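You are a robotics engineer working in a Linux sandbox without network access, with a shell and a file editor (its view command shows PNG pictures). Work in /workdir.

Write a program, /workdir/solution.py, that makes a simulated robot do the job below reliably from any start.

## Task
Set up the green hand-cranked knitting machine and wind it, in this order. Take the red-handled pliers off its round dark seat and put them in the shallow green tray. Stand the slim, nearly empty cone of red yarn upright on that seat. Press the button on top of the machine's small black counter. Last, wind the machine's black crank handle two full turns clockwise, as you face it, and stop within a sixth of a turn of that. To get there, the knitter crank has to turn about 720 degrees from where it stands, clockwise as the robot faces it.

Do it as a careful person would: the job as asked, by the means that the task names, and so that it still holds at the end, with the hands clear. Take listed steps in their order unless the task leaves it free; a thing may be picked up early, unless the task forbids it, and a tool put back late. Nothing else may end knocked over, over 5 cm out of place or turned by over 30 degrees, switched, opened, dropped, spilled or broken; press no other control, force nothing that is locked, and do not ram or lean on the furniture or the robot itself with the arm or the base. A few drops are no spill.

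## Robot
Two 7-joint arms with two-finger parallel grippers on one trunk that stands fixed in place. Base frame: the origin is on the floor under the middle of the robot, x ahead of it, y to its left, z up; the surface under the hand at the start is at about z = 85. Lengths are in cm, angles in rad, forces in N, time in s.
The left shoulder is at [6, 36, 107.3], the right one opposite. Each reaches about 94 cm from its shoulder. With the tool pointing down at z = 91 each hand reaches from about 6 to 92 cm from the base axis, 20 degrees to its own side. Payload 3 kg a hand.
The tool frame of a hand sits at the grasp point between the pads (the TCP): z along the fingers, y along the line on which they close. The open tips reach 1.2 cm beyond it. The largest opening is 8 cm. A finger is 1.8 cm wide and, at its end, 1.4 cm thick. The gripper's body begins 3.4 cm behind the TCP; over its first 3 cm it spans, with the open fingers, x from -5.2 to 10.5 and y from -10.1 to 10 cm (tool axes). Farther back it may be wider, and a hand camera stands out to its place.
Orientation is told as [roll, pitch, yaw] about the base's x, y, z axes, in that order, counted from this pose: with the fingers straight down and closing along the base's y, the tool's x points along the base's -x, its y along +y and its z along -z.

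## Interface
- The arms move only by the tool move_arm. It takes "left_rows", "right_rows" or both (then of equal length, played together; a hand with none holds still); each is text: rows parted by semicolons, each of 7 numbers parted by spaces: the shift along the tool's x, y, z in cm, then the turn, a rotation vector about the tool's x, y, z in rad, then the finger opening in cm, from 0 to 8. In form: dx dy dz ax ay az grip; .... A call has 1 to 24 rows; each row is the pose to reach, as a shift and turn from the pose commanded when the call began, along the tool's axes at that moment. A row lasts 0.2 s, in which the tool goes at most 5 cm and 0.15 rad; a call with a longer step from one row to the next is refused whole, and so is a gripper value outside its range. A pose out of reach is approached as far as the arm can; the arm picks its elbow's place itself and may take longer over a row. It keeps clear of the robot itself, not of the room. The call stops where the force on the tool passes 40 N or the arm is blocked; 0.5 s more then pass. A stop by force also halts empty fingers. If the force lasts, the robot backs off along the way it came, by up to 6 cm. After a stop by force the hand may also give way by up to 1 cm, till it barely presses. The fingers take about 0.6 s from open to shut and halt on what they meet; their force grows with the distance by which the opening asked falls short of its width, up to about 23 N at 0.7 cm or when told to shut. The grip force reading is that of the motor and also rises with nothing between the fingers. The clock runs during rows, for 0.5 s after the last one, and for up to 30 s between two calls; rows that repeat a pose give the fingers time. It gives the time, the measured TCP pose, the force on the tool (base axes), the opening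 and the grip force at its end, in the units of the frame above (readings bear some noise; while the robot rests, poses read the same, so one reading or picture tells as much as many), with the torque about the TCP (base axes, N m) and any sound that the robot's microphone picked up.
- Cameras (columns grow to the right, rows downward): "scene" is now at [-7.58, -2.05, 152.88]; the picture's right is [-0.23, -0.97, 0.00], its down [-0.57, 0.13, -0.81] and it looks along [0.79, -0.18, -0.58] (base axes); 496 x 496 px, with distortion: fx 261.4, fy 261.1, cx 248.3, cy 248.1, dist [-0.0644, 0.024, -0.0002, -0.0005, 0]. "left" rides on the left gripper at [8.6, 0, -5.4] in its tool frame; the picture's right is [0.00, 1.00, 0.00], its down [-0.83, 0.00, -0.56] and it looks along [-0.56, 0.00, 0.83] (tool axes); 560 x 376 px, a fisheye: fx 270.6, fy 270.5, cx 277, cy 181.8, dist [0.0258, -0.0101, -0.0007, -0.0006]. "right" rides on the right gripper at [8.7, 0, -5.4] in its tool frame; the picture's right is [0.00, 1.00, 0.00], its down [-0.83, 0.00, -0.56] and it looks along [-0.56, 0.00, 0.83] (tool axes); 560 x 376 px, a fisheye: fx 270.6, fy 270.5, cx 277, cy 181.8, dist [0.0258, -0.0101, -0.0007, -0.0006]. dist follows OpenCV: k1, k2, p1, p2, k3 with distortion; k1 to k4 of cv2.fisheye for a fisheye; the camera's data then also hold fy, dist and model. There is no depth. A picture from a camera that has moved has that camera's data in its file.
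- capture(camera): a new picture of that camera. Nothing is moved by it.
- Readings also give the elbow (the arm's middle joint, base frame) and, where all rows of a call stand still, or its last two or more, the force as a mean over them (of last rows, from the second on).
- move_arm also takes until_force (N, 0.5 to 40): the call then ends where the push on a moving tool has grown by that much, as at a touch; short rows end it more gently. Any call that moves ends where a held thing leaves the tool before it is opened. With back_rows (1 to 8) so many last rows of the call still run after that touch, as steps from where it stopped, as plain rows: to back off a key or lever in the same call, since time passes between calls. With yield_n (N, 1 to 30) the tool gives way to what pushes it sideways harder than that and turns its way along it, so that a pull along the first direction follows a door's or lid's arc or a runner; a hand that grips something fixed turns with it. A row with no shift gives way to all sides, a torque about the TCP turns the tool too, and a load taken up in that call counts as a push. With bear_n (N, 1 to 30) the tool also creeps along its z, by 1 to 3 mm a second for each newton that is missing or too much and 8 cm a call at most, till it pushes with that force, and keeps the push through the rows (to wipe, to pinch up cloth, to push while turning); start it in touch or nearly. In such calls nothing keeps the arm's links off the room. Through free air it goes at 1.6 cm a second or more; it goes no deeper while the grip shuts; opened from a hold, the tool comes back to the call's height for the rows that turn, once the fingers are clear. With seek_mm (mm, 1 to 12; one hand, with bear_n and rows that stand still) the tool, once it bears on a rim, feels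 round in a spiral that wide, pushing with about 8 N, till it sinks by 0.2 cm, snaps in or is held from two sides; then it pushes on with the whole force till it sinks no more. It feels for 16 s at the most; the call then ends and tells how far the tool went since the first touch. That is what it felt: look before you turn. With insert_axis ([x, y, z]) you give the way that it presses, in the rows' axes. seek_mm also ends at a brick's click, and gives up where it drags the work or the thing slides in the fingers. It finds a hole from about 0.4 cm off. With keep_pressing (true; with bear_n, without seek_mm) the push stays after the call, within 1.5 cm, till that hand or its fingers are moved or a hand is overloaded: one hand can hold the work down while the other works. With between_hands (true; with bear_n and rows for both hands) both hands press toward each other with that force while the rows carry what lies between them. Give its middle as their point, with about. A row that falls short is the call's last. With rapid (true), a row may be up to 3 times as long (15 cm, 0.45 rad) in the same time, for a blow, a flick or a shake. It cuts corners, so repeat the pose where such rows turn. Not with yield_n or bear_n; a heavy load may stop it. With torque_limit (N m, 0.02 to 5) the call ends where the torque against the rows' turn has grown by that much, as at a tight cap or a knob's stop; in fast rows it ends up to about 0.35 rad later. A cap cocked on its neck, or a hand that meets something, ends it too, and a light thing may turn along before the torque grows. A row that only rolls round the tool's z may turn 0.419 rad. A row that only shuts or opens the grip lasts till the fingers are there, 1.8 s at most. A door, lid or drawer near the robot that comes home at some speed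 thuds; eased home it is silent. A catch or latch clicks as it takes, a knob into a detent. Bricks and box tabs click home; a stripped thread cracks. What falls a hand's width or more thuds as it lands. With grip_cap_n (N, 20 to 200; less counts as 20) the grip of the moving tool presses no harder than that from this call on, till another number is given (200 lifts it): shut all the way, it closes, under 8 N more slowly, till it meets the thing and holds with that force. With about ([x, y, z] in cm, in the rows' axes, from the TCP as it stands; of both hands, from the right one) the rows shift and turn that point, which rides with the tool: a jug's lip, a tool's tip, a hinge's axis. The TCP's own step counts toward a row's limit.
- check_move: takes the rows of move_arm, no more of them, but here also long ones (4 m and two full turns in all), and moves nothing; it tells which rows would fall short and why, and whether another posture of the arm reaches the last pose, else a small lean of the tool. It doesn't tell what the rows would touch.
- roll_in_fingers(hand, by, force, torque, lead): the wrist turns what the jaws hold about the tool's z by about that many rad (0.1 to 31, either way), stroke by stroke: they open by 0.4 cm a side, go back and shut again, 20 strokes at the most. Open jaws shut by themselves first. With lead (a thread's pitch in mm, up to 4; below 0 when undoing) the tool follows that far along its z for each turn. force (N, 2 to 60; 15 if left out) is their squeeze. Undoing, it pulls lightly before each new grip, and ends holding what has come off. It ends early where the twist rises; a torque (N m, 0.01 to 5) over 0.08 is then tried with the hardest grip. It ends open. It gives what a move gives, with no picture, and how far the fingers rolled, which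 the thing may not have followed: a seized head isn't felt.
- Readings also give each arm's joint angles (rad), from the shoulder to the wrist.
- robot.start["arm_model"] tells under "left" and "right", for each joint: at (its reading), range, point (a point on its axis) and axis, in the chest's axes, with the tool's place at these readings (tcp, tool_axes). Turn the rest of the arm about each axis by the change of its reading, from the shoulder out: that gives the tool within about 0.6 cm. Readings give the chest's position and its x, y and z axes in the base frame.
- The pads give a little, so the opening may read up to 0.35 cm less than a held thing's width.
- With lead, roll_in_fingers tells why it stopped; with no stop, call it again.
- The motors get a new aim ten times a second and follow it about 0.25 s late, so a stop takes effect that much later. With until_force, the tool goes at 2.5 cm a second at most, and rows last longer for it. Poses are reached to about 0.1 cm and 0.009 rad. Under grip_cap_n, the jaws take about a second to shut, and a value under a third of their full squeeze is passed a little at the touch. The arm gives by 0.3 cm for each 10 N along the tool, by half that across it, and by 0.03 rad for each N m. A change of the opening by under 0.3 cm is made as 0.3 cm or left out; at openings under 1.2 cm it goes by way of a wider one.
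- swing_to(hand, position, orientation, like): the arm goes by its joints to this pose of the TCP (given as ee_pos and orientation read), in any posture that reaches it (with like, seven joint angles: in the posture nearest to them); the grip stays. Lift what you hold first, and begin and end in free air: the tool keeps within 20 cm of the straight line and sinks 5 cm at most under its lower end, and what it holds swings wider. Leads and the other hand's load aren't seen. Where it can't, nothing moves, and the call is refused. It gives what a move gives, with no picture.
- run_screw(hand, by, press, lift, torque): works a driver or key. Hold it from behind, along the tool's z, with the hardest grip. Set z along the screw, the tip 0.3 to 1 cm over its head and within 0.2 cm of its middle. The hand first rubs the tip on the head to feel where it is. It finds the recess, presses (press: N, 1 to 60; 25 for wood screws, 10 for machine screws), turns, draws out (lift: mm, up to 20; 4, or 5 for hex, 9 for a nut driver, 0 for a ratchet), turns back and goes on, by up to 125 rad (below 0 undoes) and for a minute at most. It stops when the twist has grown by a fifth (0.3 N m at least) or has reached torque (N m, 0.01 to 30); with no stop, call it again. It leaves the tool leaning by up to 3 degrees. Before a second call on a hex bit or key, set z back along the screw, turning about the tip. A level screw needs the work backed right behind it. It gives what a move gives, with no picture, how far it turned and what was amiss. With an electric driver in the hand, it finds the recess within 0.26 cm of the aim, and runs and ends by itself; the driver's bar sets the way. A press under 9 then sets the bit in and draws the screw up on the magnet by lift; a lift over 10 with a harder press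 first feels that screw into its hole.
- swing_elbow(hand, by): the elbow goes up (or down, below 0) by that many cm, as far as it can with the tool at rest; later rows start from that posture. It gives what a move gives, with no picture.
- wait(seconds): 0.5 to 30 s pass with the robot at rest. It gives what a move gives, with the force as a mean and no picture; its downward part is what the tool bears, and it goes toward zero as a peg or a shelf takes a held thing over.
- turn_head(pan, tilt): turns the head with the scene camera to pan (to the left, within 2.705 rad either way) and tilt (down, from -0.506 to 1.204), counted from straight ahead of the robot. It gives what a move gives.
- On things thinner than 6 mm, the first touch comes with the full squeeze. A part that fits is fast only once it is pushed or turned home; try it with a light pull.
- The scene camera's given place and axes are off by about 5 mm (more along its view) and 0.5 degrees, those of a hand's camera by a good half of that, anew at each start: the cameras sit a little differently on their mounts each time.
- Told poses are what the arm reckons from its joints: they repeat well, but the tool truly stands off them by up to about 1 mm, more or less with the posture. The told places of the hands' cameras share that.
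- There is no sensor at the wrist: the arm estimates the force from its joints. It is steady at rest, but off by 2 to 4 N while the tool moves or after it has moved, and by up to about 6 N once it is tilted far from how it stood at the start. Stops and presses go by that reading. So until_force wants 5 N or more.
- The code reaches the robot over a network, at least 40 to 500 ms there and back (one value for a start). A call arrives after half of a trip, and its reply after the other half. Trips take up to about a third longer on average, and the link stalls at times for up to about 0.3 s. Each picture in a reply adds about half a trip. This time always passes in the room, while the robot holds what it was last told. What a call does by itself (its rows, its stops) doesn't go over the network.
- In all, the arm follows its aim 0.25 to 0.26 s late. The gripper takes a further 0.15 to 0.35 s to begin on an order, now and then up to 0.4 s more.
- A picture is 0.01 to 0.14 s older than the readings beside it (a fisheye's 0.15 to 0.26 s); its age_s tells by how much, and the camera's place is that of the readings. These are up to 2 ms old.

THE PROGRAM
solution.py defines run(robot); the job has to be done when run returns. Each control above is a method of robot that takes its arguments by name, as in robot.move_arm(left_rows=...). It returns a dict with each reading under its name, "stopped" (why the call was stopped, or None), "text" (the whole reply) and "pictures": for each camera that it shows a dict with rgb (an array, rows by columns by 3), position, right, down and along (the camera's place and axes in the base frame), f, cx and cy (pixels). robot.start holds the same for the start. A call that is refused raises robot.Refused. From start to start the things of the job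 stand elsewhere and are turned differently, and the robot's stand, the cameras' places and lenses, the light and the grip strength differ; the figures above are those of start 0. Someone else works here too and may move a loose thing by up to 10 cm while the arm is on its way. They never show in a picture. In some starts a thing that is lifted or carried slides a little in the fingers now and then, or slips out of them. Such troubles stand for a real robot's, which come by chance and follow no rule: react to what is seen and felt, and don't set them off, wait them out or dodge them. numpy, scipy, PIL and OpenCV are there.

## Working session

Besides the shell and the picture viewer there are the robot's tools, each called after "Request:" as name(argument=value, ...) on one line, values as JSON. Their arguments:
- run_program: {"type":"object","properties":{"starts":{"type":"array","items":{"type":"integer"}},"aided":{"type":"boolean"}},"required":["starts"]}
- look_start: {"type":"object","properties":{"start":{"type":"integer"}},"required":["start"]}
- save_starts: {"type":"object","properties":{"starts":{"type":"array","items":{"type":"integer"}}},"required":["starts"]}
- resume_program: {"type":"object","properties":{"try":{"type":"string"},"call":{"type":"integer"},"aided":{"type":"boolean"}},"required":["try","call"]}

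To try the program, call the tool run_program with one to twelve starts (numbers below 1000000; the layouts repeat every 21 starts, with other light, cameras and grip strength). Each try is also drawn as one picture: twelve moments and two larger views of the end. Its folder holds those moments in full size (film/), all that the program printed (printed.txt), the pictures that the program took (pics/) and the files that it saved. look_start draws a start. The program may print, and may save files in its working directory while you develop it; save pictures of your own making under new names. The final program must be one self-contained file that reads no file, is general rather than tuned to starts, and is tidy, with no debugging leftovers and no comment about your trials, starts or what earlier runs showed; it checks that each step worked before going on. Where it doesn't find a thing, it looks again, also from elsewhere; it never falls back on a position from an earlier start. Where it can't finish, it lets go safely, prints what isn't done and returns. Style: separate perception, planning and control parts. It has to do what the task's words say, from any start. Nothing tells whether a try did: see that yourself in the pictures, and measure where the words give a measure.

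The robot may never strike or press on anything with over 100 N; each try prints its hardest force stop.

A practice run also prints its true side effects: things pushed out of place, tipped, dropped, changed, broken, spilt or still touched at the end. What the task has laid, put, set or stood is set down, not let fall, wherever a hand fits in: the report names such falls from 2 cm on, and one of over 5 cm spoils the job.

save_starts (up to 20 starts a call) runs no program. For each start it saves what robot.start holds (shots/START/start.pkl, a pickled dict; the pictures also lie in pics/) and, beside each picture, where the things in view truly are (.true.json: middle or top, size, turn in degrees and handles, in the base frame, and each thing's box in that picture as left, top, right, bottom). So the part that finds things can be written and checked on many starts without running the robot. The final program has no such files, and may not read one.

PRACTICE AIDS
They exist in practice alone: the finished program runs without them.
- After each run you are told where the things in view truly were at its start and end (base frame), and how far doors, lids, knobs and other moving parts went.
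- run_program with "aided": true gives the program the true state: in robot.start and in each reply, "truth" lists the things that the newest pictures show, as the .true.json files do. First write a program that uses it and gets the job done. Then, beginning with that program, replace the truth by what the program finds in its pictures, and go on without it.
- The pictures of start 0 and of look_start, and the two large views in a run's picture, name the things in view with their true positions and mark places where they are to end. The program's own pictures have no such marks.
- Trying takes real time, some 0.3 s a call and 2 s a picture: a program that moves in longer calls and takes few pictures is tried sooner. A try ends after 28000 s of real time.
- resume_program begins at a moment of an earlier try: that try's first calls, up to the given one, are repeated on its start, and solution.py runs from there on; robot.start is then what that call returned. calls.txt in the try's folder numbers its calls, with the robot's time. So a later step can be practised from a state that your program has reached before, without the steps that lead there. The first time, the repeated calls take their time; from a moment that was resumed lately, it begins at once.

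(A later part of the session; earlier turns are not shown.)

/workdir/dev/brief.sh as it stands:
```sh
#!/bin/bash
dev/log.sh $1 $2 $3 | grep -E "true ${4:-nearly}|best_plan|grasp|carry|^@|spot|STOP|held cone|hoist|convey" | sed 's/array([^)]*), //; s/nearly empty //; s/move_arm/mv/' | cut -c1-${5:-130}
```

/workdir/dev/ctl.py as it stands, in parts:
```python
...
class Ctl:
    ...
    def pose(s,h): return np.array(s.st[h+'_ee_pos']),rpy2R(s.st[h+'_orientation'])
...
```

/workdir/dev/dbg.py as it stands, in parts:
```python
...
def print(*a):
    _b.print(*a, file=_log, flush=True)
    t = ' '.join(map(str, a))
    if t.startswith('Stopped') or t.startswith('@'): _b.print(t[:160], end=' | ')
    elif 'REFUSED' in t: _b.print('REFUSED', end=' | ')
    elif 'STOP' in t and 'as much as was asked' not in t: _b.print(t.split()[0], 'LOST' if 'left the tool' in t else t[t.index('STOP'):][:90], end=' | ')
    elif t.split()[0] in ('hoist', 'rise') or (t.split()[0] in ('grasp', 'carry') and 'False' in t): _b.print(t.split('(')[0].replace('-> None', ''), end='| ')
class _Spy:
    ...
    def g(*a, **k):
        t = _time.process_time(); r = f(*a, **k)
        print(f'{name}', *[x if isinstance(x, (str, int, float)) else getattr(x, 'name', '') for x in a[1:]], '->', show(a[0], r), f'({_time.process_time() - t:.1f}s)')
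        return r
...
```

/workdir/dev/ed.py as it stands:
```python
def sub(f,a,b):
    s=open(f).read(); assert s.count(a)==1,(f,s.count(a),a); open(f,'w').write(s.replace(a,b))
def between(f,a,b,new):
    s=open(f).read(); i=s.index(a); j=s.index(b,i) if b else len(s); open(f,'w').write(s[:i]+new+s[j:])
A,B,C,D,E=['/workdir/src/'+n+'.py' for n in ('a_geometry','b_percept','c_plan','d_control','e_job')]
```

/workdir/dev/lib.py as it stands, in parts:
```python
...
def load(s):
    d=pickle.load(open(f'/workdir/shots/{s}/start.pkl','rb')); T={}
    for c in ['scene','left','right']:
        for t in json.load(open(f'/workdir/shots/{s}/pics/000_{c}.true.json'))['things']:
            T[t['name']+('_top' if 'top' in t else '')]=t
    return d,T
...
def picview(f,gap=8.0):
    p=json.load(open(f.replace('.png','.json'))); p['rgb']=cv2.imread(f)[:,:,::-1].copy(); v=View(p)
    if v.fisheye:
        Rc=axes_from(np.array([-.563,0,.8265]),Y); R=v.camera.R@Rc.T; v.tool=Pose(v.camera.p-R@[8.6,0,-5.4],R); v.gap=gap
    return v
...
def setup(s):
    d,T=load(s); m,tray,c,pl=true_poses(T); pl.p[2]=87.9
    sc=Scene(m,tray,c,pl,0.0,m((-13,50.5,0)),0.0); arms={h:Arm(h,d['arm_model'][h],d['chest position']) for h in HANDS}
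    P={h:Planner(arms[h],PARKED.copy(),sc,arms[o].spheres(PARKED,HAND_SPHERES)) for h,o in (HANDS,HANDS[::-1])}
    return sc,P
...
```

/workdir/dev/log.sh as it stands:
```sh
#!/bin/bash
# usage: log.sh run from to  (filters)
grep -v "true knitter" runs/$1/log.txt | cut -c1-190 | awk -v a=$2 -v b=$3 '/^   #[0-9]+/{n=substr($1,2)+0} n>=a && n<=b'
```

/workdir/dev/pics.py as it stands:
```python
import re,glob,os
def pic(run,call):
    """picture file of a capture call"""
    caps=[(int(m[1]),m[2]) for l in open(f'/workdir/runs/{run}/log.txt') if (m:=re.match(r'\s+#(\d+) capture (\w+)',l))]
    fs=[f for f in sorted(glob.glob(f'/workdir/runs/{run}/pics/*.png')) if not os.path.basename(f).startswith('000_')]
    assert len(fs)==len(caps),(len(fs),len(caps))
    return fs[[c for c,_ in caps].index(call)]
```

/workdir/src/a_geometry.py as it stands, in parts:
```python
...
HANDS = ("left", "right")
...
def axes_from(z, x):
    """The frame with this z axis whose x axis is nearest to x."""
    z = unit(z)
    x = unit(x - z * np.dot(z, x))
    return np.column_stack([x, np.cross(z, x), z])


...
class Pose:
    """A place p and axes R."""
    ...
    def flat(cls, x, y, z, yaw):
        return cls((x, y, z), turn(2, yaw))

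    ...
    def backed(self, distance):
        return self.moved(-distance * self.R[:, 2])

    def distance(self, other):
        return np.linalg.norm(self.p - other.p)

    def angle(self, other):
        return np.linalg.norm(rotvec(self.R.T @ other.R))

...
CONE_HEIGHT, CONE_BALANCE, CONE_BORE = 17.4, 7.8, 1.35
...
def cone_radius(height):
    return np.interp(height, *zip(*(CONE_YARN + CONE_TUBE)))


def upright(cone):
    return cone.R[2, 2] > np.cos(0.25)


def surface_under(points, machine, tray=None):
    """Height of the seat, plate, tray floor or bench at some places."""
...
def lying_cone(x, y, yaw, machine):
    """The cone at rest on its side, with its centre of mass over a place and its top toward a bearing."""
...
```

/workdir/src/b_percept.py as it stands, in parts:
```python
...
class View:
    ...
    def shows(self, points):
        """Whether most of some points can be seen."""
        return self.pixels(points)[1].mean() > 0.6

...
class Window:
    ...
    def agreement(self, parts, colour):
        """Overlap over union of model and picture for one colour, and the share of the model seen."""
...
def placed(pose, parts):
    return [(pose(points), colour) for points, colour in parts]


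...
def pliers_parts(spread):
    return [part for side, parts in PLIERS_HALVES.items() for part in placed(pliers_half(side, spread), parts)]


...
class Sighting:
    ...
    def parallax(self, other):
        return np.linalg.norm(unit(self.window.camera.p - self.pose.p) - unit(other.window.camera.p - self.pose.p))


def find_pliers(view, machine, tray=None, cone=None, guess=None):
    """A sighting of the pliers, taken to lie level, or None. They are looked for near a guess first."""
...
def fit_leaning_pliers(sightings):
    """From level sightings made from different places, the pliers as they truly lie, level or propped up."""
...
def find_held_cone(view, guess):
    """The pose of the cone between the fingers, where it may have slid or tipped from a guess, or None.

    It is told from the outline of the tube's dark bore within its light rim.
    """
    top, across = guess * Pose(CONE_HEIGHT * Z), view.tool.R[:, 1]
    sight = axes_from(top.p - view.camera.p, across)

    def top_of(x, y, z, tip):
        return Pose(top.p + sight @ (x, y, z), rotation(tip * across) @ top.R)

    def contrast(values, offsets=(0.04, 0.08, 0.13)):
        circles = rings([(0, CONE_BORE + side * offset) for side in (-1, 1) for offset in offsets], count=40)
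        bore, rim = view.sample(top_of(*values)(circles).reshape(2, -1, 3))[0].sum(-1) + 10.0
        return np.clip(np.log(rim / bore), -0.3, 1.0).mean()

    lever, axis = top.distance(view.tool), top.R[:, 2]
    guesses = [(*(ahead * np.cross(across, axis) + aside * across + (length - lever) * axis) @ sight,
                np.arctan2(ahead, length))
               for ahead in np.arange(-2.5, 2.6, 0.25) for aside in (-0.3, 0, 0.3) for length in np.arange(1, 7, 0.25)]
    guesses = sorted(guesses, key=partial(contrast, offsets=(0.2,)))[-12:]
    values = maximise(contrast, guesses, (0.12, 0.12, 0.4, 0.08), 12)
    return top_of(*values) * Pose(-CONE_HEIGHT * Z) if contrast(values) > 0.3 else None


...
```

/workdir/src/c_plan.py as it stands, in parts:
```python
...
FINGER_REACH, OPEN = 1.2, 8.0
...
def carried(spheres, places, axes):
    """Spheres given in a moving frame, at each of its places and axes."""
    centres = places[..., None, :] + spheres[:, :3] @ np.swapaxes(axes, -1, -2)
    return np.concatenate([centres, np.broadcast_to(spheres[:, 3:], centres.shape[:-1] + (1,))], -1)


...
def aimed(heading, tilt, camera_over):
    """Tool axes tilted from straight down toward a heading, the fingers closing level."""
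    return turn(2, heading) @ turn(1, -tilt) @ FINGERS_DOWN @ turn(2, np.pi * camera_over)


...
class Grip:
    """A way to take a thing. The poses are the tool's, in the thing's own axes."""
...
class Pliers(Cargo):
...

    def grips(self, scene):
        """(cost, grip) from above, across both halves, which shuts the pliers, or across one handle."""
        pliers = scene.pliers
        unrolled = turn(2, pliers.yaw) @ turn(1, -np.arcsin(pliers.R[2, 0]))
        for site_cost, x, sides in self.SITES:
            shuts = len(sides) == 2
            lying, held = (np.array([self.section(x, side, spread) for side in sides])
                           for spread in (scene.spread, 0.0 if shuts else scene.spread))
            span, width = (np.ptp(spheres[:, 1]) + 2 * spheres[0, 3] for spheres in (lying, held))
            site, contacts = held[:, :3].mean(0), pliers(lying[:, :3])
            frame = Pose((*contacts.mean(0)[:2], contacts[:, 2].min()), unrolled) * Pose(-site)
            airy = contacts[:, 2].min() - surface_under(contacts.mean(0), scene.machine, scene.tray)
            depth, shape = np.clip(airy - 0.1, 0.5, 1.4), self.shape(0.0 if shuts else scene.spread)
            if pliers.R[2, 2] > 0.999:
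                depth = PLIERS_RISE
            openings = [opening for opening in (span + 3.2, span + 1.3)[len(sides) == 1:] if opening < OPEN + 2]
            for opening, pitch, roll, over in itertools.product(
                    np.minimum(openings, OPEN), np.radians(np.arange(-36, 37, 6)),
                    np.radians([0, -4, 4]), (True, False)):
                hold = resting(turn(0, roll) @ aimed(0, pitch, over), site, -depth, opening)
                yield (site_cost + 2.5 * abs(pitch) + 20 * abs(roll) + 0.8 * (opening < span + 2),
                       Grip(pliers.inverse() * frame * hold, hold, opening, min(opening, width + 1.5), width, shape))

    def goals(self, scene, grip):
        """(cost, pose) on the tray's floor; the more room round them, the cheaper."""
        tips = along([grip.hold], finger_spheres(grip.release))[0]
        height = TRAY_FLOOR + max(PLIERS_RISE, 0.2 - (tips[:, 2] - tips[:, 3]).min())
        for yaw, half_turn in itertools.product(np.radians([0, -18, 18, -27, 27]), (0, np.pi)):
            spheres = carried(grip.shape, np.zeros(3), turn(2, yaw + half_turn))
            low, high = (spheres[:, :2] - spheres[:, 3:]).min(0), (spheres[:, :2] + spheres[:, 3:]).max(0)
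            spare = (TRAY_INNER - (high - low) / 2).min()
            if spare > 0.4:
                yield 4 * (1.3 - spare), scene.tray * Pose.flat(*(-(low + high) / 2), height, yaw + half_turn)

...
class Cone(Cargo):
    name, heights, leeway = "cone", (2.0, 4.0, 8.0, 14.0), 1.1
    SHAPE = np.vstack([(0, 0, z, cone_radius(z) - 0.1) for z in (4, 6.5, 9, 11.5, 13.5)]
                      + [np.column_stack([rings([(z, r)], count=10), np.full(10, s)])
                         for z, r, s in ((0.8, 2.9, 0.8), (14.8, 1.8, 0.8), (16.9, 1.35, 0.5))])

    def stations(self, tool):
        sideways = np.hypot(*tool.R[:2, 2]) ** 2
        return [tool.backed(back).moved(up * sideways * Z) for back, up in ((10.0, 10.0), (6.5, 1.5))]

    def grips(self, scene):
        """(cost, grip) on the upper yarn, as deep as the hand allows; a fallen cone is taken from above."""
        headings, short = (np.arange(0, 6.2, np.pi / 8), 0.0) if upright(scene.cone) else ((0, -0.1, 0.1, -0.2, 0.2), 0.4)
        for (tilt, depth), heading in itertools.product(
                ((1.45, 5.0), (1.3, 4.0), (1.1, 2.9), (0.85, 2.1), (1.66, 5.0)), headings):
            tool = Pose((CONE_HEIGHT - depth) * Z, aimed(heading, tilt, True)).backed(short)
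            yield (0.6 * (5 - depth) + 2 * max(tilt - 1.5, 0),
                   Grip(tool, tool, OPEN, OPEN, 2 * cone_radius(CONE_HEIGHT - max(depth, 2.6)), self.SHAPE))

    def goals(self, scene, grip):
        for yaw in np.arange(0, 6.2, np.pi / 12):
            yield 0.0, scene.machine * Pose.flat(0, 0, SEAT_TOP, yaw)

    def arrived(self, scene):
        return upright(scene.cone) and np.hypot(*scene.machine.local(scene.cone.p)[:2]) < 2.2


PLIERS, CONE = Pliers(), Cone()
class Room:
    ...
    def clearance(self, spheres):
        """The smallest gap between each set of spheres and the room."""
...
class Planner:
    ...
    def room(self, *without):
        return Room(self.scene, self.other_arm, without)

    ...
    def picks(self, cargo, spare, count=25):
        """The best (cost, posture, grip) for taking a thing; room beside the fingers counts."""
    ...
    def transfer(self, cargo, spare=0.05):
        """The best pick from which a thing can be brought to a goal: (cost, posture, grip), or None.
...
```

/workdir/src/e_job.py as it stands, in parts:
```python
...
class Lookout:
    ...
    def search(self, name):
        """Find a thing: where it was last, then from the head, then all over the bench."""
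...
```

Request:
run_program(starts=[48,51,53,55,57], aided=true)

```text
start 48: the program ran to its end; ended at 167 s after 118 calls; force stops 0; side effects: cone end tipped; cone end was dropped, not set down; picture: runs/013_start48/film.png
truly, at the start (base frame, cm): pliers middle [79.7, -1.1, 87.9], turned 105.0 degrees; passed sample tray top [46.3, 16.1, 85.4], turned 88.0 degrees; nearly empty cone middle [60.8, -6.8, 93.7], turned 94.0 degrees; knitter supply seat top [81.0, 0.0, 87.1], turned -90.0 degrees; knitter zero button middle [69.0, -13.5, 91.6], slid to -0.0 (shut 0.0, open 0.4); knitter crank middle [62.8, -27.0, 99.0], turned to 0.0 degrees (shut 0.0, open 360.0); wax ring middle [39.0, -24.8, 85.8], turned 90.0 degrees; passed sample tray middle [46.3, 16.1, 86.7], turned 88.0 degrees; knitter cam ring middle [82.0, -27.2, 110.3], turned to 0.0 degrees (shut 0.0, open 360.0); hand winder platter middle [68.0, 50.5, 98.7], turned to 0.0 degrees (shut 0.0, open 360.0)
truly, at the end (base frame, cm): pliers middle [48.2, 16.5, 86.2], turned 57.0 degrees; passed sample tray top [46.1, 16.1, 85.4], turned 88.0 degrees; nearly empty cone middle [73.4, -7.8, 89.5], turned -141.0 degrees; knitter supply seat top [81.0, 0.0, 87.1], turned -90.0 degrees; knitter zero button middle [69.0, -13.5, 91.6], slid to -0.0 (shut 0.0, open 0.4); knitter crank middle [62.8, -27.0, 99.0], turned to 0.0 degrees (shut 0.0, open 360.0); hand winder crank middle [56.7, 50.5, 90.2], turned to 0.0 degrees (shut 0.0, open 360.0); hand winder platter middle [68.0, 50.5, 98.7], turned to 0.0 degrees (shut 0.0, open 360.0)
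truly, parts that move: knitter zero button slides from 0 (shut) to 4 (open) mm: -0 at the start, -0 to -0 on the way, -0 at the end; knitter crank turns from 0 (shut) to 360 (open) degrees: 0 at the start, 0 to 0 on the way, 0 at the end; knitter cam ring turns from 0 (shut) to 360 (open) degrees: 0 at the start, 0 to 0 on the way, 0 at the end; hand winder platter turns from 0 (shut) to 360 (open) degrees: 0 at the start, 0 to 0 on the way, 0 at the end; hand winder crank turns from 0 (shut) to 360 (open) degrees: 0 at the start, 0 to 0 on the way, 0 at the end; guides drawer slides from 0 (shut) to 360 (open) mm: 0 at the start, 0 to 0 on the way, 0 at the end
#23 LOST | carry left pliers  -> False | rise left 10  | #35 LOST | carry left pliers  -> False | grasp left pliers  -> False | rise left 13.650000000000006  | grasp left cone  -> False | rise left 4  | @drop 1 n100 at [-7. -8.  4.] tilt 95 err [-0.4  0.   0.2] | @FAIL  the cone could not be put in place |

start 51: the program ran to its end; ended at 175 s after 118 calls; force stops 0; side effects: cone end tipped; picture: runs/013_start51/film.png
truly, at the start (base frame, cm): pliers middle [78.1, 5.1, 87.9], turned -109.0 degrees; passed sample tray top [35.9, 31.2, 85.4], turned 49.0 degrees; nearly empty cone middle [38.1, 4.9, 93.7], turned 20.0 degrees; knitter supply seat top [76.0, 5.0, 87.1], turned -90.0 degrees; knitter zero button middle [64.0, -8.5, 91.6], slid to -0.0 (shut 0.0, open 0.4); knitter crank middle [57.8, -22.0, 99.0], turned to 0.0 degrees (shut 0.0, open 360.0); knitter cam ring middle [77.0, -22.1, 110.3], turned to 0.0 degrees (shut 0.0, open 360.0); hand winder platter middle [63.0, 55.5, 98.7], turned to 0.0 degrees (shut 0.0, open 360.0); passed sample tray middle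 [35.9, 31.2, 86.7], turned 49.0 degrees; wax ring middle [46.3, -12.0, 85.8], turned 90.0 degrees
truly, at the end (base frame, cm): pliers middle [35.3, 30.7, 86.2], turned -104.0 degrees; passed sample tray top [35.9, 31.3, 85.4], turned 49.0 degrees; nearly empty cone middle [72.2, 2.8, 90.1], turned 21.0 degrees; knitter supply seat top [76.0, 5.0, 87.1], turned -90.0 degrees; knitter zero button middle [64.0, -8.5, 91.6], slid to -0.0 (shut 0.0, open 0.4); knitter crank middle [57.8, -22.0, 99.0], turned to 0.0 degrees (shut 0.0, open 360.0); hand winder platter middle [63.0, 55.5, 98.7], turned to 0.0 degrees (shut 0.0, open 360.0); hand winder crank middle [51.7, 55.5, 90.2], turned to 0.0 degrees (shut 0.0, open 360.0)
truly, parts that move: knitter zero button slides from 0 (shut) to 4 (open) mm: -0 at the start, -0 to -0 on the way, -0 at the end; knitter crank turns from 0 (shut) to 360 (open) degrees: 0 at the start, 0 to 0 on the way, 0 at the end; knitter cam ring turns from 0 (shut) to 360 (open) degrees: 0 at the start, 0 to 0 on the way, 0 at the end; hand winder platter turns from 0 (shut) to 360 (open) degrees: 0 at the start, 0 to 0 on the way, 0 at the end; hand winder crank turns from 0 (shut) to 360 (open) degrees: 0 at the start, 0 to 0 on the way, 0 at the end; guides drawer slides from 0 (shut) to 360 (open) mm: 0 at the start, 0 to 0 on the way, 0 at the end
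rise left 4  | @drop 0 n56 at [-19.  -3.   4.] tilt 88 err [0.2 0.4 0. ] | @ok ly83 [ 0.1 -0.  10.8] t0 | rise left 4  | @drop 1 n98 at [-4. -2.  5.] tilt 95 err [-0.5  0.5  0.2] | @FAIL  the cone could not be put in place |

start 53: the program ran to its end; ended at 273 s after 157 calls; force stops 0; side effects: none; picture: runs/013_start53/film.png
truly, at the start (base frame, cm): pliers middle [86.8, 25.1, 87.9], turned 90.0 degrees; passed sample tray top [43.5, 45.3, 85.4], turned 1.0 degrees; nearly empty cone middle [60.4, 31.7, 93.7], turned 175.0 degrees; knitter supply seat top [86.0, 25.0, 87.1], turned -90.0 degrees; knitter zero button middle [74.0, 11.5, 91.6], slid to -0.0 (shut 0.0, open 0.4); knitter crank middle [67.8, -2.0, 99.0], turned to 0.0 degrees (shut 0.0, open 360.0); passed sample tray middle [43.5, 45.3, 86.7], turned 1.0 degrees; wax ring middle [40.5, 8.0, 85.8], turned 90.0 degrees; knitter cam ring middle [87.0, -2.2, 110.3], turned to 0.0 degrees (shut 0.0, open 360.0)
truly, at the end (base frame, cm): pliers middle [44.3, 45.4, 86.2], turned 28.0 degrees; passed sample tray top [43.5, 45.3, 85.4], turned 1.0 degrees; nearly empty cone middle [86.3, 25.8, 95.8], turned -117.0 degrees; knitter supply seat top [86.0, 25.0, 87.1], turned -90.0 degrees; knitter zero button middle [74.0, 11.5, 91.6], slid to -0.0 (shut 0.0, open 0.4); knitter crank middle [67.8, -2.0, 99.0], turned to 0.0 degrees (shut 0.0, open 360.0); passed sample tray middle [43.5, 45.3, 86.7], turned 1.0 degrees
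truly, parts that move: knitter zero button slides from 0 (shut) to 4 (open) mm: -0 at the start, -0 to -0 on the way, -0 at the end; knitter crank turns from 0 (shut) to 360 (open) degrees: 0 at the start, 0 to 0 on the way, 0 at the end; knitter cam ring turns from 0 (shut) to 360 (open) degrees: 0 at the start, 0 to 0 on the way, 0 at the end; hand winder crank turns from 0 (shut) to 360 (open) degrees: 0 at the start, 0 to 0 on the way, 0 at the end; hand winder platter turns from 0 (shut) to 360 (open) degrees: 0 at the start, 0 to 0 on the way, 0 at the end; guides drawer slides from 0 (shut) to 360 (open) mm: 0 at the start, 0 to 0 on the way, 0 at the end
rise left 4  | @drop 0 n54 at [-30. -10.   9.] tilt 0 err [ 0.2 -0.   0. ] | @ok up83 [ 0.3 -0.6 10.8] t0 | rise left 4  | @drop 1 n90 at [-16.  -1.   4.] tilt 85 err [-0.   0.3  0. ] | @ok ly83 [ 0.1  0.  10.8] t0 | rise left 4  | @drop 2 n136 at [-2.  4. 11.] tilt 0 err [0.2 0.1 0. ] | @ok up83 [ 0.3  0.2 10.8] t0 |

start 55: the program ran to its end; ended at 291 s after 189 calls; force stops 0; side effects: none; picture: runs/013_start55/film.png
truly, at the start (base frame, cm): pliers middle [80.7, 11.8, 87.9], turned -88.0 degrees; passed sample tray top [44.5, 34.2, 85.4], turned 66.0 degrees; nearly empty cone middle [48.4, -9.0, 93.7], turned -117.0 degrees; knitter supply seat top [81.0, 10.0, 87.1], turned -90.0 degrees; knitter zero button middle [69.0, -3.5, 91.6], slid to -0.0 (shut 0.0, open 0.4); knitter crank middle [62.8, -17.0, 99.0], turned to 0.0 degrees (shut 0.0, open 360.0); knitter cam ring middle [82.0, -17.2, 110.3], turned to 0.0 degrees (shut 0.0, open 360.0); wax ring middle [39.0, -15.1, 85.8], turned 90.0 degrees; passed sample tray middle [44.5, 34.2, 86.7], turned 66.0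 degrees
truly, at the end (base frame, cm): pliers middle [44.6, 33.9, 86.2], turned -86.0 degrees; passed sample tray top [44.5, 34.2, 85.4], turned 66.0 degrees; nearly empty cone middle [81.1, 10.5, 95.8], turned 17.0 degrees; knitter supply seat top [81.0, 10.0, 87.1], turned -90.0 degrees; knitter zero button middle [69.0, -3.5, 91.6], slid to -0.0 (shut 0.0, open 0.4); knitter crank middle [62.8, -17.0, 99.0], turned to 0.0 degrees (shut 0.0, open 360.0); hand winder crank middle [56.7, 60.5, 90.2], turned to 0.0 degrees (shut 0.0, open 360.0)
truly, parts that move: knitter zero button slides from 0 (shut) to 4 (open) mm: -0 at the start, -0 to -0 on the way, -0 at the end; knitter crank turns from 0 (shut) to 360 (open) degrees: 0 at the start, 0 to 0 on the way, 0 at the end; knitter cam ring turns from 0 (shut) to 360 (open) degrees: 0 at the start, 0 to 0 on the way, 0 at the end; hand winder crank turns from 0 (shut) to 360 (open) degrees: 0 at the start, 0 to 0 on the way, 0 at the end; guides drawer slides from 0 (shut) to 360 (open) mm: 0 at the start, 0 to 0 on the way, 0 at the end; hand winder platter turns from 0 (shut) to 360 (open) degrees: 0 at the start, 0 to 0 on the way, 0 at the end
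rise left 4  | @drop 0 n52 at [-30. -11.   3.] tilt 95 err [0.5 0.1 0.2] | @ok ly83 [ 0.3 -0.1 10.8] t0 | rise left 4  | @drop 1 n96 at [-12.  -4.   5.] tilt 91 err [-0.1  0.4  0.2] | grasp left cone  -> False | grasp left cone  -> False | @ok ly95 ly83 ly95 [ 1.   0.5 10.8] t0 | rise left 4  | @drop 2 n165 at [-18.  -1.   9.] tilt 3 err [-0.3 -0.5 -0.1] | @ok up83 [ 0.7  0.1 10.8] t0 |

start 57: the program ran to its end; ended at 285 s after 163 calls; force stops 1, the hardest at 40 N; side effects: none; picture: runs/013_start57/film.png
truly, at the start (base frame, cm): pliers middle [81.8, 5.1, 87.9], turned 90.0 degrees; passed sample tray top [54.6, 27.9, 85.4], turned -33.0 degrees; nearly empty cone middle [48.0, -22.4, 93.7], turned 117.0 degrees; knitter supply seat top [81.0, 5.0, 87.1], turned -90.0 degrees; knitter zero button middle [69.0, -8.5, 91.6], slid to -0.0 (shut 0.0, open 0.4); knitter crank middle [62.8, -22.0, 99.0], turned to 0.0 degrees (shut 0.0, open 360.0); knitter cam ring middle [82.0, -22.2, 110.3], turned to 0.0 degrees (shut 0.0, open 360.0); passed sample tray middle [54.6, 27.9, 86.7], turned -33.0 degrees
truly, at the end (base frame, cm): pliers middle [54.1, 27.3, 86.2], turned -33.0 degrees; passed sample tray top [54.6, 27.9, 85.4], turned -32.0 degrees; nearly empty cone middle [81.2, 5.2, 95.8], turned 84.0 degrees; knitter supply seat top [81.0, 5.0, 87.1], turned -90.0 degrees; knitter zero button middle [69.0, -8.5, 91.6], slid to -0.0 (shut 0.0, open 0.4); knitter crank middle [62.8, -22.0, 99.0], turned to 0.0 degrees (shut 0.0, open 360.0); hand winder crank middle [56.7, 55.5, 90.2], turned to 0.0 degrees (shut 0.0, open 360.0); hand winder platter middle [68.0, 55.5, 98.7], turned to 0.0 degrees (shut 0.0, open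 360.0)
truly, parts that move: knitter zero button slides from 0 (shut) to 4 (open) mm: -0 at the start, -0 to -0 on the way, -0 at the end; knitter crank turns from 0 (shut) to 360 (open) degrees: 0 at the start, 0 to 0 on the way, 0 at the end; knitter cam ring turns from 0 (shut) to 360 (open) degrees: 0 at the start, 0 to 0 on the way, 0 at the end; hand winder crank turns from 0 (shut) to 360 (open) degrees: 0 at the start, 0 to 0 on the way, 0 at the end; hand winder platter turns from 0 (shut) to 360 (open) degrees: 0 at the start, 0 to 0 on the way, 0 at the end; guides drawer slides from 0 (shut) to 360 (open) mm: 0 at the start, 0 to 0 on the way, 0 at the end
rise left 4  | @drop 0 n56 at [-14.   5.  10.] tilt 0 err [-0.3  0.1  0. ] | @ok up83 [-0.3 -0.1 10.8] t0 | #88 STOP stopped in row 5 (left hand): the force on the tool passed its limit at 40 N (the rea | rise left 4  | @drop 1 n98 at [-23.   4.   9.] tilt 0 err [-0.  -0.2  0. ] | @ok up83 [ 0.1 -0.3 10.8] t0 | rise right 4  | @drop 2 n137 at [-27.   1.   9.] tilt 0 err [-0.5  0.3  0. ] | @ok up83 [ 0.   0.2 10.8] t0 |
```

```bash
cd /workdir && dev/brief.sh 013_start48 14 102 "" 120 | grep -v "held cone" | grep -v "true knit" | head -70; echo; dev/brief.sh 013_start51 96 101; echo; dev/brief.sh 013_start55 95 125 | grep -v "held\|true" ; dev/log.sh 013_start57 84 89 | cut -c1-150
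```

```text
spot pliers True [78.5 -1.5 87.9] rpy [  0.   0. 106.] spread 0.01
best_plan  0 -> ('left', ['grip [0.35 0.   0.7 ] op 8.0 w 4.9']) (1.4s)
spot pliers True [79.47 -1.34 87.9 ] rpy [  0.   0. 105.] spread 0.01
spot pliers True [79.5  -1.34 87.9 ] rpy [  0.   0. 105.] spread 0.02
grasp left pliers  -> True (0.1s)
   #23 mv l n=7 t=35.4 p=[79.33, -1.06, 97.62] o=[0.002, -0.209, -1.305] F=[-1.5, -2.1, -0.4] gap=0.0/31.9 STOP stopped 
carry left pliers  -> False (0.2s)
spot pliers True [75.14 -1.96 87.9 ] rpy [ 0.  0. 94.] spread 0.01
best_plan  1 -> ('left', ['grip [0.27 0.   0.65] op 8.0 w 4.9']) (1.0s)
spot pliers True [75.24 -2.09 87.9 ] rpy [ 0.  0. 94.] spread 0.01
spot pliers True [75.27 -2.04 87.9 ] rpy [ 0.  0. 94.] spread 0.02
grasp left pliers  -> True (0.1s)
   #35 mv l n=18 t=51.8 p=[68.95, 4.62, 93.59] o=[0.005, -0.101, -1.641] F=[1.3, -1.8, 0.9] gap=2.82/0.0 STOP stopped in
carry left pliers  -> False (0.1s)
      true cone [58.6, -7.4, 93.7] 119.0 0
spot pliers False [65.61  2.99 87.3 ] rpy [ 0.  0. 71.] spread 0.00
spot tray True [46.44 16.53 85.  ] rpy [ 0.  0. 88.] 
spot pliers True [65.18  2.36 83.16] rpy [-14.   4.  70.] spread 0.05
best_plan  2 -> None (0.1s)
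best_plan  2 -> ('left', ['grip [ 5.54 -1.27  4.98] op 8.0 w 0.0', 'list']) (0.6s)
spot pliers True [64.96  3.   86.84] rpy [-12.   7.  68.] spread 0.00
grasp left pliers  -> False (1.0s)
spot pliers True [64.89  3.21 86.84] rpy [-12.   7.  71.] spread 0.00
spot tray True [46.16 16.53 85.  ] rpy [ 0.  0. 88.] 
best_plan  3 -> ('left', ['grip [-3.   -1.97  0.42] op 2.7 w 1.4']) (1.1s)
spot pliers True [65.58  2.89 86.84] rpy [-12.   7.  72.] spread 0.00
spot pliers True [65.55  2.72 86.84] rpy [-12.   7.  73.] spread 0.01
grasp left pliers  -> True (0.1s)
      true cone [58.4, -7.5, 93.7] 122.0 0
   #65 mv l n=21 t=103.3 p=[47.31, 13.34, 88.5] o=[0.0, 0.01, -2.075] F=[-0.4, -2.9, -1.4] gap=1.33/40.8 STOP stopped in
   #66 mv l n=17 t=104.5 p=[47.44, 13.35, 88.33] o=[-0.005, -0.002, -2.07] F=[0.5, -1.6, -1.5] gap=1.31/40.6 STOP stoppe
   #67 mv l n=16 t=105.6 p=[47.34, 13.32, 88.35] o=[0.0, 0.0, -2.068] F=[0.9, -1.8, -1.8] gap=1.33/40.4 STOP stopped in 
spot tray True [46.48 16.06 85.  ] rpy [ 0.  0. 88.] 
   #74 mv l n=12 t=115.5 p=[47.58, 12.9, 87.56] o=[-0.005, 0.001, -2.079] F=[0.5, -2.5, -0.9] gap=1.31/40.7 STOP stopped
carry left pliers  -> True (0.4s)
spot pliers False [48.14 16.95 86.2 ] rpy [ 0.  0. 57.] spread 0.02
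spot tray True [46.2  16.53 85.  ] rpy [ 0.  0. 88.] 
spot pliers True [47.95 17.03 84.47] rpy [-17.   3.  56.] spread 0.05
best_plan  1 -> ('left', ['grip [ 0.   0.  12.4] op 8.0 w 5.7']) (0.9s)
spot cone True mid [57.96 -7.35 93.7 ] tilt 0 to 0 
grasp left cone  -> False (0.0s)
spot cone True mid [58.02 -7.43 93.7 ] tilt 0 to 0 
best_plan  1 -> ('left', ['grip [ 0.   0.  12.4] op 8.0 w 5.7']) (0.9s)
spot cone True mid [58.03 -7.24 93.7 ] tilt 0 to 0 
spot cone True mid [57.99 -7.28 93.7 ] tilt 0 to 0 
grasp left cone  -> True (0.1s)
      true cone [73.4, -7.8, 89.5] -141.0 95
spot cone True mid [73.03 -7.76 89.74] tilt 96 to -49 
@drop 1 n100 at [-7. -8.  4.] tilt 95 err [-0.4  0.   0.2]
best_plan  0 -> None (0.0s)
best_plan  0 -> None (0.0s)
spot cone True mid [72.88 -7.89 89.74] tilt 96 to -49 
best_plan  1 -> None (0.0s)
best_plan  1 -> None (0.0s)

spot cone True mid [71.72  3.27 90.34] tilt 96 to -64 
@drop 1 n98 at [-4. -2.  5.] tilt 95 err [-0.5  0.5  0.2]
best_plan  0 -> None (0.1s)
best_plan  0 -> None (0.1s)
spot cone True mid [72.18  3.07 90.34] tilt 96 to -64 
best_plan  1 -> None (0.1s)
best_plan  1 -> None (0.1s)

spot cone True mid [68.52  6.72 89.92] tilt 92 to -23 
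@drop 1 n96 at [-12.  -4.   5.] tilt 91 err [-0.1  0.4  0.2]
best_plan  0 -> None (0.0s)
best_plan  0 -> ('left', ['grip [-0.39  0.08 12.36] op 8.0 w 5.7']) (0.4s)
spot cone True mid [68.07  6.32 89.82] tilt 93 to -23 
spot cone True mid [67.94  6.27 89.82] tilt 93 to -23 
   #104 mv l n=18 t=163.0 p=[71.4, 5.18, 91.18] o=[0.197, 0.03, 2.772] F=[-0.6, 0.3, 2.9] gap=7.96/0.0 STOP stopped in row 14 (lef
grasp left cone  -> False (0.1s)
spot cone True mid [68.34  6.27 89.9 ] tilt 92 to -23 
best_plan  1 -> None (0.0s)
best_plan  1 -> None (0.0s)
spot cone True mid [68.8   6.45 89.92] tilt 92 to -22 
best_plan  2 -> None (0.0s)
best_plan  2 -> ('left', ['grip [-0.39  0.08 12.45] op 8.0 w 5.7']) (0.3s)
spot cone True mid [67.94  6.47 89.82] tilt 93 to -23 
spot cone True mid [68.12  6.45 89.87] tilt 92 to -22 
   #115 mv l n=17 t=183.0 p=[71.92, 5.23, 91.3] o=[0.204, -0.16, 2.725] F=[1.0, -0.4, 2.1] gap=7.96/0.2 STOP stopped in row 12 (le
grasp left cone  -> False (0.1s)
spot cone True mid [67.96  6.38 89.82] tilt 93 to -23 
best_plan  3 -> None (0.0s)
best_plan  3 -> None (0.0s)
spot cone True mid [68.77  6.4  89.92] tilt 92 to -22 
best_plan  4 -> None (0.0s)
best_plan  4 -> ('left', ['grip [-0.39  0.08 12.36] op 8.0 w 5.7']) (0.2s)
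spot cone True mid [68.09  6.24 89.82] tilt 93 to -23 
   #84 move_arm l n=17 t=149.0 p=[81.04, 4.96, 99.48] o=[0.007, 1.448, -2.742] F=[1.7, -5.0, -4.4] gap=7.97/0.1
   #85 move_arm l n=2 t=151.1 p=[81.04, 4.95, 99.48] o=[0.009, 1.448, -2.74] F=[1.9, -4.7, -4.0] gap=5.65/35.8
grasp left cone  -> True (0.1s)
   #86 move_arm l n=1 t=152.2 p=[81.05, 4.95, 101.49] o=[0.005, 1.447, -2.742] F=[1.7, -5.4, -6.2] gap=5.65/35.8
   #87 move_arm l n=13 t=155.6 p=[62.51, 5.84, 102.45] o=[-0.944, 1.035, 2.663] F=[0.6, -5.1, -5.6] gap=5.65/35.9
   #88 move_arm l n=7 t=157.7 p=[62.54, 5.84, 102.39] o=[-0.941, 1.03, 2.665] F=[1.6, -4.4, -3.8] gap=8.0/0.1 STOP stopped in row 5 (left hand): the f
   #89 move_arm l n=2 t=158.9 p=[62.55, 5.81, 106.38] o=[-0.939, 1.029, 2.667] F=[1.3, -3.9, -3.8] gap=8.0/0.1
rise left 4 -> None (0.0s)
```

```bash
cd /workdir && cat > /tmp/e.py <<'P'
exec(open('/workdir/dev/ed.py').read())
between(C,'''    def grips(self, scene):
        """(cost, grip) on the upper yarn''','''    def goals(self, scene, grip):
        for yaw in np.arange(0, 6.2, np.pi / 12)''','''    def grips(self, scene):
        """(cost, grip) on the upper yarn, as deep as the hand allows; a fallen cone is taken from above."""
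        if upright(scene.cone):
            short, ways = 0.0, itertools.product(np.arange(0, 6.2, np.pi / 8), [True], [OPEN])
        else:
            short, ways = 0.4, itertools.product((0, -0.12, 0.12, -0.25, 0.25, -0.4, 0.4), (True, False), (OPEN, 7.0))
        for (tilt, depth), (heading, over, opening) in itertools.product(self.SITES, ways):
            tool = Pose((CONE_HEIGHT - depth) * Z, aimed(heading, tilt, over)).backed(short)
            yield (0.6 * (5 - depth) + 2 * max(tilt - 1.5, 0) + 3 * (not over),
                   Grip(tool, tool, opening, OPEN, 2 * cone_radius(CONE_HEIGHT - max(depth, 2.6)), self.SHAPE))

''')
sub(C,'''    SHAPE = np.vstack([(0, 0, z, cone_radius(z)''','''    # The tool's tilt from the cone's axis, and how far below the top it can grip at that tilt.
    SITES = ((1.45, 5.0), (1.3, 4.0), (1.1, 2.9), (0.85, 2.1), (1.66, 5.0))
    SHAPE = np.vstack([(0, 0, z, cone_radius(z)''')
sub(B,'''    sight = axes_from(top.p - view.camera.p, across)
''','''    if not view.shows(top.p[None]):
        return None
    sight = axes_from(top.p - view.camera.p, across)
''')
P
python /tmp/e.py; cat > dev/pl5.py <<'P'
exec(open('dev/lib.py').read())
rng=np.random.default_rng(int(sys.argv[1])); n=0; res=[]
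while n<int(sys.argv[2]):
    s=rng.integers(21); sc,P=setup(s); sc.pliers=sc.tray*Pose((0,0,1.2))
    x,y,yaw=rng.uniform(-32,6),rng.uniform(-12,12),rng.uniform(-3.14,3.14)
    sc.cone=lying_cone(*sc.machine((x,y,0))[:2],yaw,sc.machine)
    sh=carried(CONE.SHAPE[:5],sc.cone.p,sc.cone.R); sh[:,2]+=.5
    if P['left'].room('cone').clearance(sh)<0: continue
    n+=1; t0=time.time()
    for spare in (.05,-.4):
        r=[(r[0],h,r) for h in HANDS if (r:=P[h].transfer(CONE,spare))]
        if r: break
    if r:
        c,h,(_,q,g)=min(r,key=lambda x:x[0]); k='over' if g.hold.R[2,0]>0 else 'under'; k+='' if spare>0 else '-tight'
    else: k='NONE'; c=0
    res.append(k)
    if k!='over': print(s,f'({x:.0f},{y:.0f}) b{np.degrees(yaw):.0f} {k} {c:.1f} picks {[len(P[h].picks(CONE,-.4)) for h in HANDS]} {time.time()-t0:.0f}s',flush=True)
import collections; print(collections.Counter(res))
P
(python dev/pl5.py 1 40 > /tmp/o1 &  python dev/pl5.py 2 40 > /tmp/o2; wait); cat /tmp/o1 /tmp/o2
```

```text
5 (-4,1) b-80 under 6.2 picks [4, 22] 10s
17 (-2,-7) b-151 NONE 0.0 picks [0, 0] 1s
5 (-0,-5) b-102 under 14.0 picks [0, 4] 2s
16 (-4,4) b-25 NONE 0.0 picks [0, 0] 1s
16 (3,5) b0 NONE 0.0 picks [0, 0] 1s
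16 (-4,-7) b-39 NONE 0.0 picks [0, 0] 0s
20 (6,6) b-50 NONE 0.0 picks [0, 0] 1s
Counter({'over': 33, 'NONE': 5, 'under': 2})
16 (2,1) b77 NONE 0.0 picks [0, 0] 1s
Counter({'over': 39, 'NONE': 1})
```

```bash
cd /workdir && cat > dev/lean.py <<'P'
exec(open('/workdir/dev/lib.py').read()); exec(open('/workdir/dev/pics.py').read())
def episodes(runs):
    """groups of hand pictures of pliers at one true pose"""
    for run in runs:
        L=open(f'/workdir/runs/{run}/log.txt').read().split('\n'); true=None; group=[]; mach=tray=cone=None
        for l in L+['      true pliers [0,0,0] 0 0']:
            if m:=re.match(r'\s+#(\d+) capture (\w+)',l): call=int(m[1]); cam=m[2]
            if m:=re.search(r'gap=([\d.]+)',l): gap=float(m[1])
            if m:=re.search(r"refine_machine.*True, '\[(.*?)\]",l): mach=Pose(np.array(m[1].split(),float))
            if m:=re.search(r"spot tray True \[(.*?)\] rpy \[(.*?)\]",l): tray=Pose.flat(*np.array(m[1].split(),float),np.radians(float(m[2].split()[2])))
            if m:=re.search(r"spot cone True mid \[(.*?)\]",l): cone=Pose(np.array(m[1].split(),float)-8.7*Z)
            if m:=re.match(r'\s+true pliers (\[.*\]) (\S+) (\S+)',l):
                new=(np.array(eval(m[1])),float(m[2]),float(m[3]))
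                if true is None or np.abs(new[0]-true[0]).max()>.25:
                    if len(group)>1: yield run,true,group
                    group=[]
                true=new
            if l.startswith('spot pliers') and true and cam!='scene' and mach and len(group)<4: group.append((call,cam,gap,mach,tray,cone))
if __name__=='__main__':
    out=[]
    for run,true,group in episodes(sys.argv[2:]):
        S=[]
        for call,cam,gap,mach,tray,cone in group:
            f=find_pliers(picview(pic(run,call),gap),mach,tray,cone)
            if f and np.linalg.norm(f.pose.p-true[0])<5: S.append((call,cam,f,mach,tray))
        if len(S)>1 and surface_under(true[0],mach)<87: out.append((run,true,S))
    pickle.dump(out,open(sys.argv[1],'wb'))
P
(python dev/lean.py /tmp/l1.pkl 010_start2 010_start5 010_start9 011_start22 011_start24 011_start39 & python dev/lean.py /tmp/l2.pkl 010_start11 010_start14 010_start17 013_start48 011_start35 011_start37 011_start41 013_start51 013_start53; wait); cat > dev/lean2.py <<'P'
exec(open('/workdir/dev/lib.py').read())
D=pickle.load(open('/tmp/l1.pkl','rb'))+pickle.load(open('/tmp/l2.pkl','rb'))
rows=[]
for run,true,S in D:
    tilt=min(true[2],180-true[2]); a=S[0][2]; j=next((j for j in range(1,len(S)) if S[j][2].parallax(a)>.2),None)
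    if j is None: continue
    b=S[j][2]; ov=[s.window.agreement(placed(s.pose,pliers_parts(s.spread)),'red')[0] for s in (a,b)]
    f=fit_leaning_pliers([b,a]); rise=true[0][2]-b.pose.p[2]
    rows.append((tilt+10*abs(rise),f"{run[2:]} #{S[0][0]}{S[0][1][0]}{S[j][1][0]} tilt {tilt:.0f} rise {rise:.1f} par {a.parallax(b):.2f} ov {ov[0]:.2f} {ov[1]:.2f} d {a.pose.distance(b.pose):.1f} a {np.degrees(a.pose.angle(b.pose)):.0f} -> "+('level' if f is b else f"tilt {np.degrees(np.arccos(f.pose.R[2,2])):.0f} dz {f.pose.p[2]-true[0][2]:.1f}")))
for _,r in sorted(rows): print(r)
P
python dev/lean2.py
```

```text
0_start11 #52ll tilt 1 rise 0.0 par 0.48 ov 0.91 0.84 d 0.3 a 1 -> level
0_start14 #143ll tilt 1 rise 0.0 par 0.25 ov 0.74 0.70 d 0.1 a 0 -> level
0_start14 #157ll tilt 1 rise 0.0 par 0.32 ov 0.76 0.71 d 0.3 a 1 -> level
0_start14 #179ll tilt 1 rise 0.0 par 0.24 ov 0.74 0.73 d 0.0 a 0 -> level
0_start14 #50rr tilt 1 rise 0.0 par 0.21 ov 0.71 0.72 d 0.9 a 0 -> level
0_start14 #88ll tilt 1 rise 0.0 par 0.23 ov 0.75 0.73 d 0.2 a 1 -> level
0_start17 #147ll tilt 1 rise 0.0 par 0.36 ov 0.77 0.82 d 0.2 a 1 -> level
0_start17 #177ll tilt 1 rise 0.0 par 0.22 ov 0.91 0.91 d 0.4 a 0 -> level
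0_start17 #48ll tilt 1 rise 0.0 par 0.31 ov 0.90 0.91 d 0.3 a 1 -> level
0_start2 #103ll tilt 1 rise 0.0 par 0.34 ov 0.76 0.67 d 0.1 a 1 -> level
0_start2 #117ll tilt 1 rise 0.0 par 0.42 ov 0.80 0.88 d 0.3 a 1 -> level
0_start2 #146ll tilt 1 rise 0.0 par 0.40 ov 0.75 0.68 d 0.2 a 0 -> level
0_start2 #33ll tilt 1 rise 0.0 par 0.29 ov 0.73 0.68 d 0.1 a 0 -> level
0_start2 #47ll tilt 1 rise 0.0 par 0.49 ov 0.87 0.87 d 0.4 a 1 -> level
0_start2 #68ll tilt 1 rise 0.0 par 0.25 ov 0.74 0.68 d 0.2 a 1 -> level
0_start2 #82ll tilt 1 rise 0.0 par 0.34 ov 0.86 0.89 d 0.2 a 0 -> level
0_start5 #111ll tilt 1 rise 0.0 par 0.26 ov 0.73 0.75 d 0.2 a 1 -> level
0_start5 #147ll tilt 1 rise 0.0 par 0.30 ov 0.91 0.93 d 0.3 a 1 -> level
0_start5 #168ll tilt 1 rise 0.0 par 0.25 ov 0.76 0.81 d 0.1 a 0 -> level
0_start5 #293ll tilt 1 rise 0.0 par 0.49 ov 0.92 0.91 d 0.7 a 0 -> level
0_start5 #304ll tilt 1 rise 0.0 par 0.20 ov 0.92 0.91 d 0.2 a 0 -> level
0_start5 #339ll tilt 1 rise 0.0 par 0.29 ov 0.89 0.92 d 0.2 a 0 -> level
0_start5 #37rl tilt 1 rise 0.0 par 0.73 ov 0.72 0.72 d 0.7 a 0 -> level
0_start5 #63ll tilt 1 rise 0.0 par 0.33 ov 0.75 0.75 d 0.2 a 1 -> level
0_start5 #94ll tilt 1 rise 0.0 par 0.24 ov 0.73 0.77 d 0.1 a 0 -> level
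0_start9 #34lr tilt 1 rise 0.0 par 0.86 ov 0.75 0.73 d 1.4 a 0 -> tilt 7 dz 0.1
0_start9 #57rl tilt 1 rise 0.0 par 0.25 ov 0.88 0.91 d 0.4 a 0 -> level
0_start9 #75ll tilt 1 rise 0.0 par 0.34 ov 0.89 0.91 d 0.5 a 1 -> level
0_start9 #97lr tilt 1 rise 0.0 par 0.25 ov 0.74 0.68 d 0.1 a 1 -> level
1_start22 #48ll tilt 1 rise 0.0 par 0.42 ov 0.71 0.65 d 0.2 a 0 -> level
1_start24 #48ll tilt 1 rise 0.0 par 0.41 ov 0.79 0.73 d 0.1 a 0 -> level
1_start35 #39rl tilt 1 rise 0.0 par 0.73 ov 0.72 0.70 d 0.6 a 0 -> level
1_start37 #49ll tilt 1 rise 0.0 par 0.34 ov 0.71 0.67 d 0.2 a 0 -> level
1_start39 #86ll tilt 1 rise 0.0 par 0.42 ov 0.71 0.67 d 0.2 a 0 -> level
1_start41 #49ll tilt 1 rise 0.0 par 0.33 ov 0.73 0.69 d 0.5 a 0 -> level
3_start48 #78ll tilt 1 rise 0.0 par 0.37 ov 0.77 0.78 d 0.6 a 1 -> level
3_start51 #34ll tilt 1 rise 0.0 par 0.45 ov 0.72 0.68 d 0.2 a 0 -> level
0_start17 #85ll tilt 15 rise 0.7 par 0.32 ov 0.87 0.88 d 0.3 a 2 -> tilt 13 dz 0.2
3_start48 #39ll tilt 17 rise 1.3 par 0.37 ov 0.86 0.87 d 1.6 a 1 -> tilt 15 dz -3.9
0_start14 #193ll tilt 1 rise 3.0 par 0.27 ov 0.84 0.84 d 1.1 a 0 -> tilt 9 dz -0.7
0_start9 #114rl tilt 15 rise 1.8 par 0.33 ov 0.75 0.79 d 0.6 a 2 -> tilt 13 dz -1.3
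0_start2 #160ll tilt 15 rise 1.9 par 0.55 ov 0.82 0.90 d 1.5 a 7 -> tilt 17 dz -0.8
0_start17 #124ll tilt 1 rise 3.5 par 0.35 ov 0.82 0.81 d 1.8 a 1 -> tilt 14 dz -0.3
0_start14 #105ll tilt 16 rise 2.1 par 0.24 ov 0.80 0.88 d 1.0 a 1 -> tilt 19 dz -0.6
0_start14 #120ll tilt 16 rise 2.1 par 0.37 ov 0.86 0.84 d 1.2 a 8 -> tilt 17 dz 0.2
0_start5 #182ll tilt 28 rise 1.7 par 0.44 ov 0.82 0.84 d 0.9 a 1 -> tilt 30 dz 0.6
0_start17 #161ll tilt 29 rise 1.9 par 0.52 ov 0.79 0.87 d 1.8 a 5 -> tilt 35 dz 0.8
0_start14 #64rl tilt 22 rise 2.7 par 0.44 ov 0.82 0.83 d 2.5 a 2 -> tilt 14 dz -1.5
0_start5 #278ll tilt 38 rise 1.8 par 0.45 ov 0.73 0.73 d 1.5 a 3 -> tilt 27 dz -0.6
```

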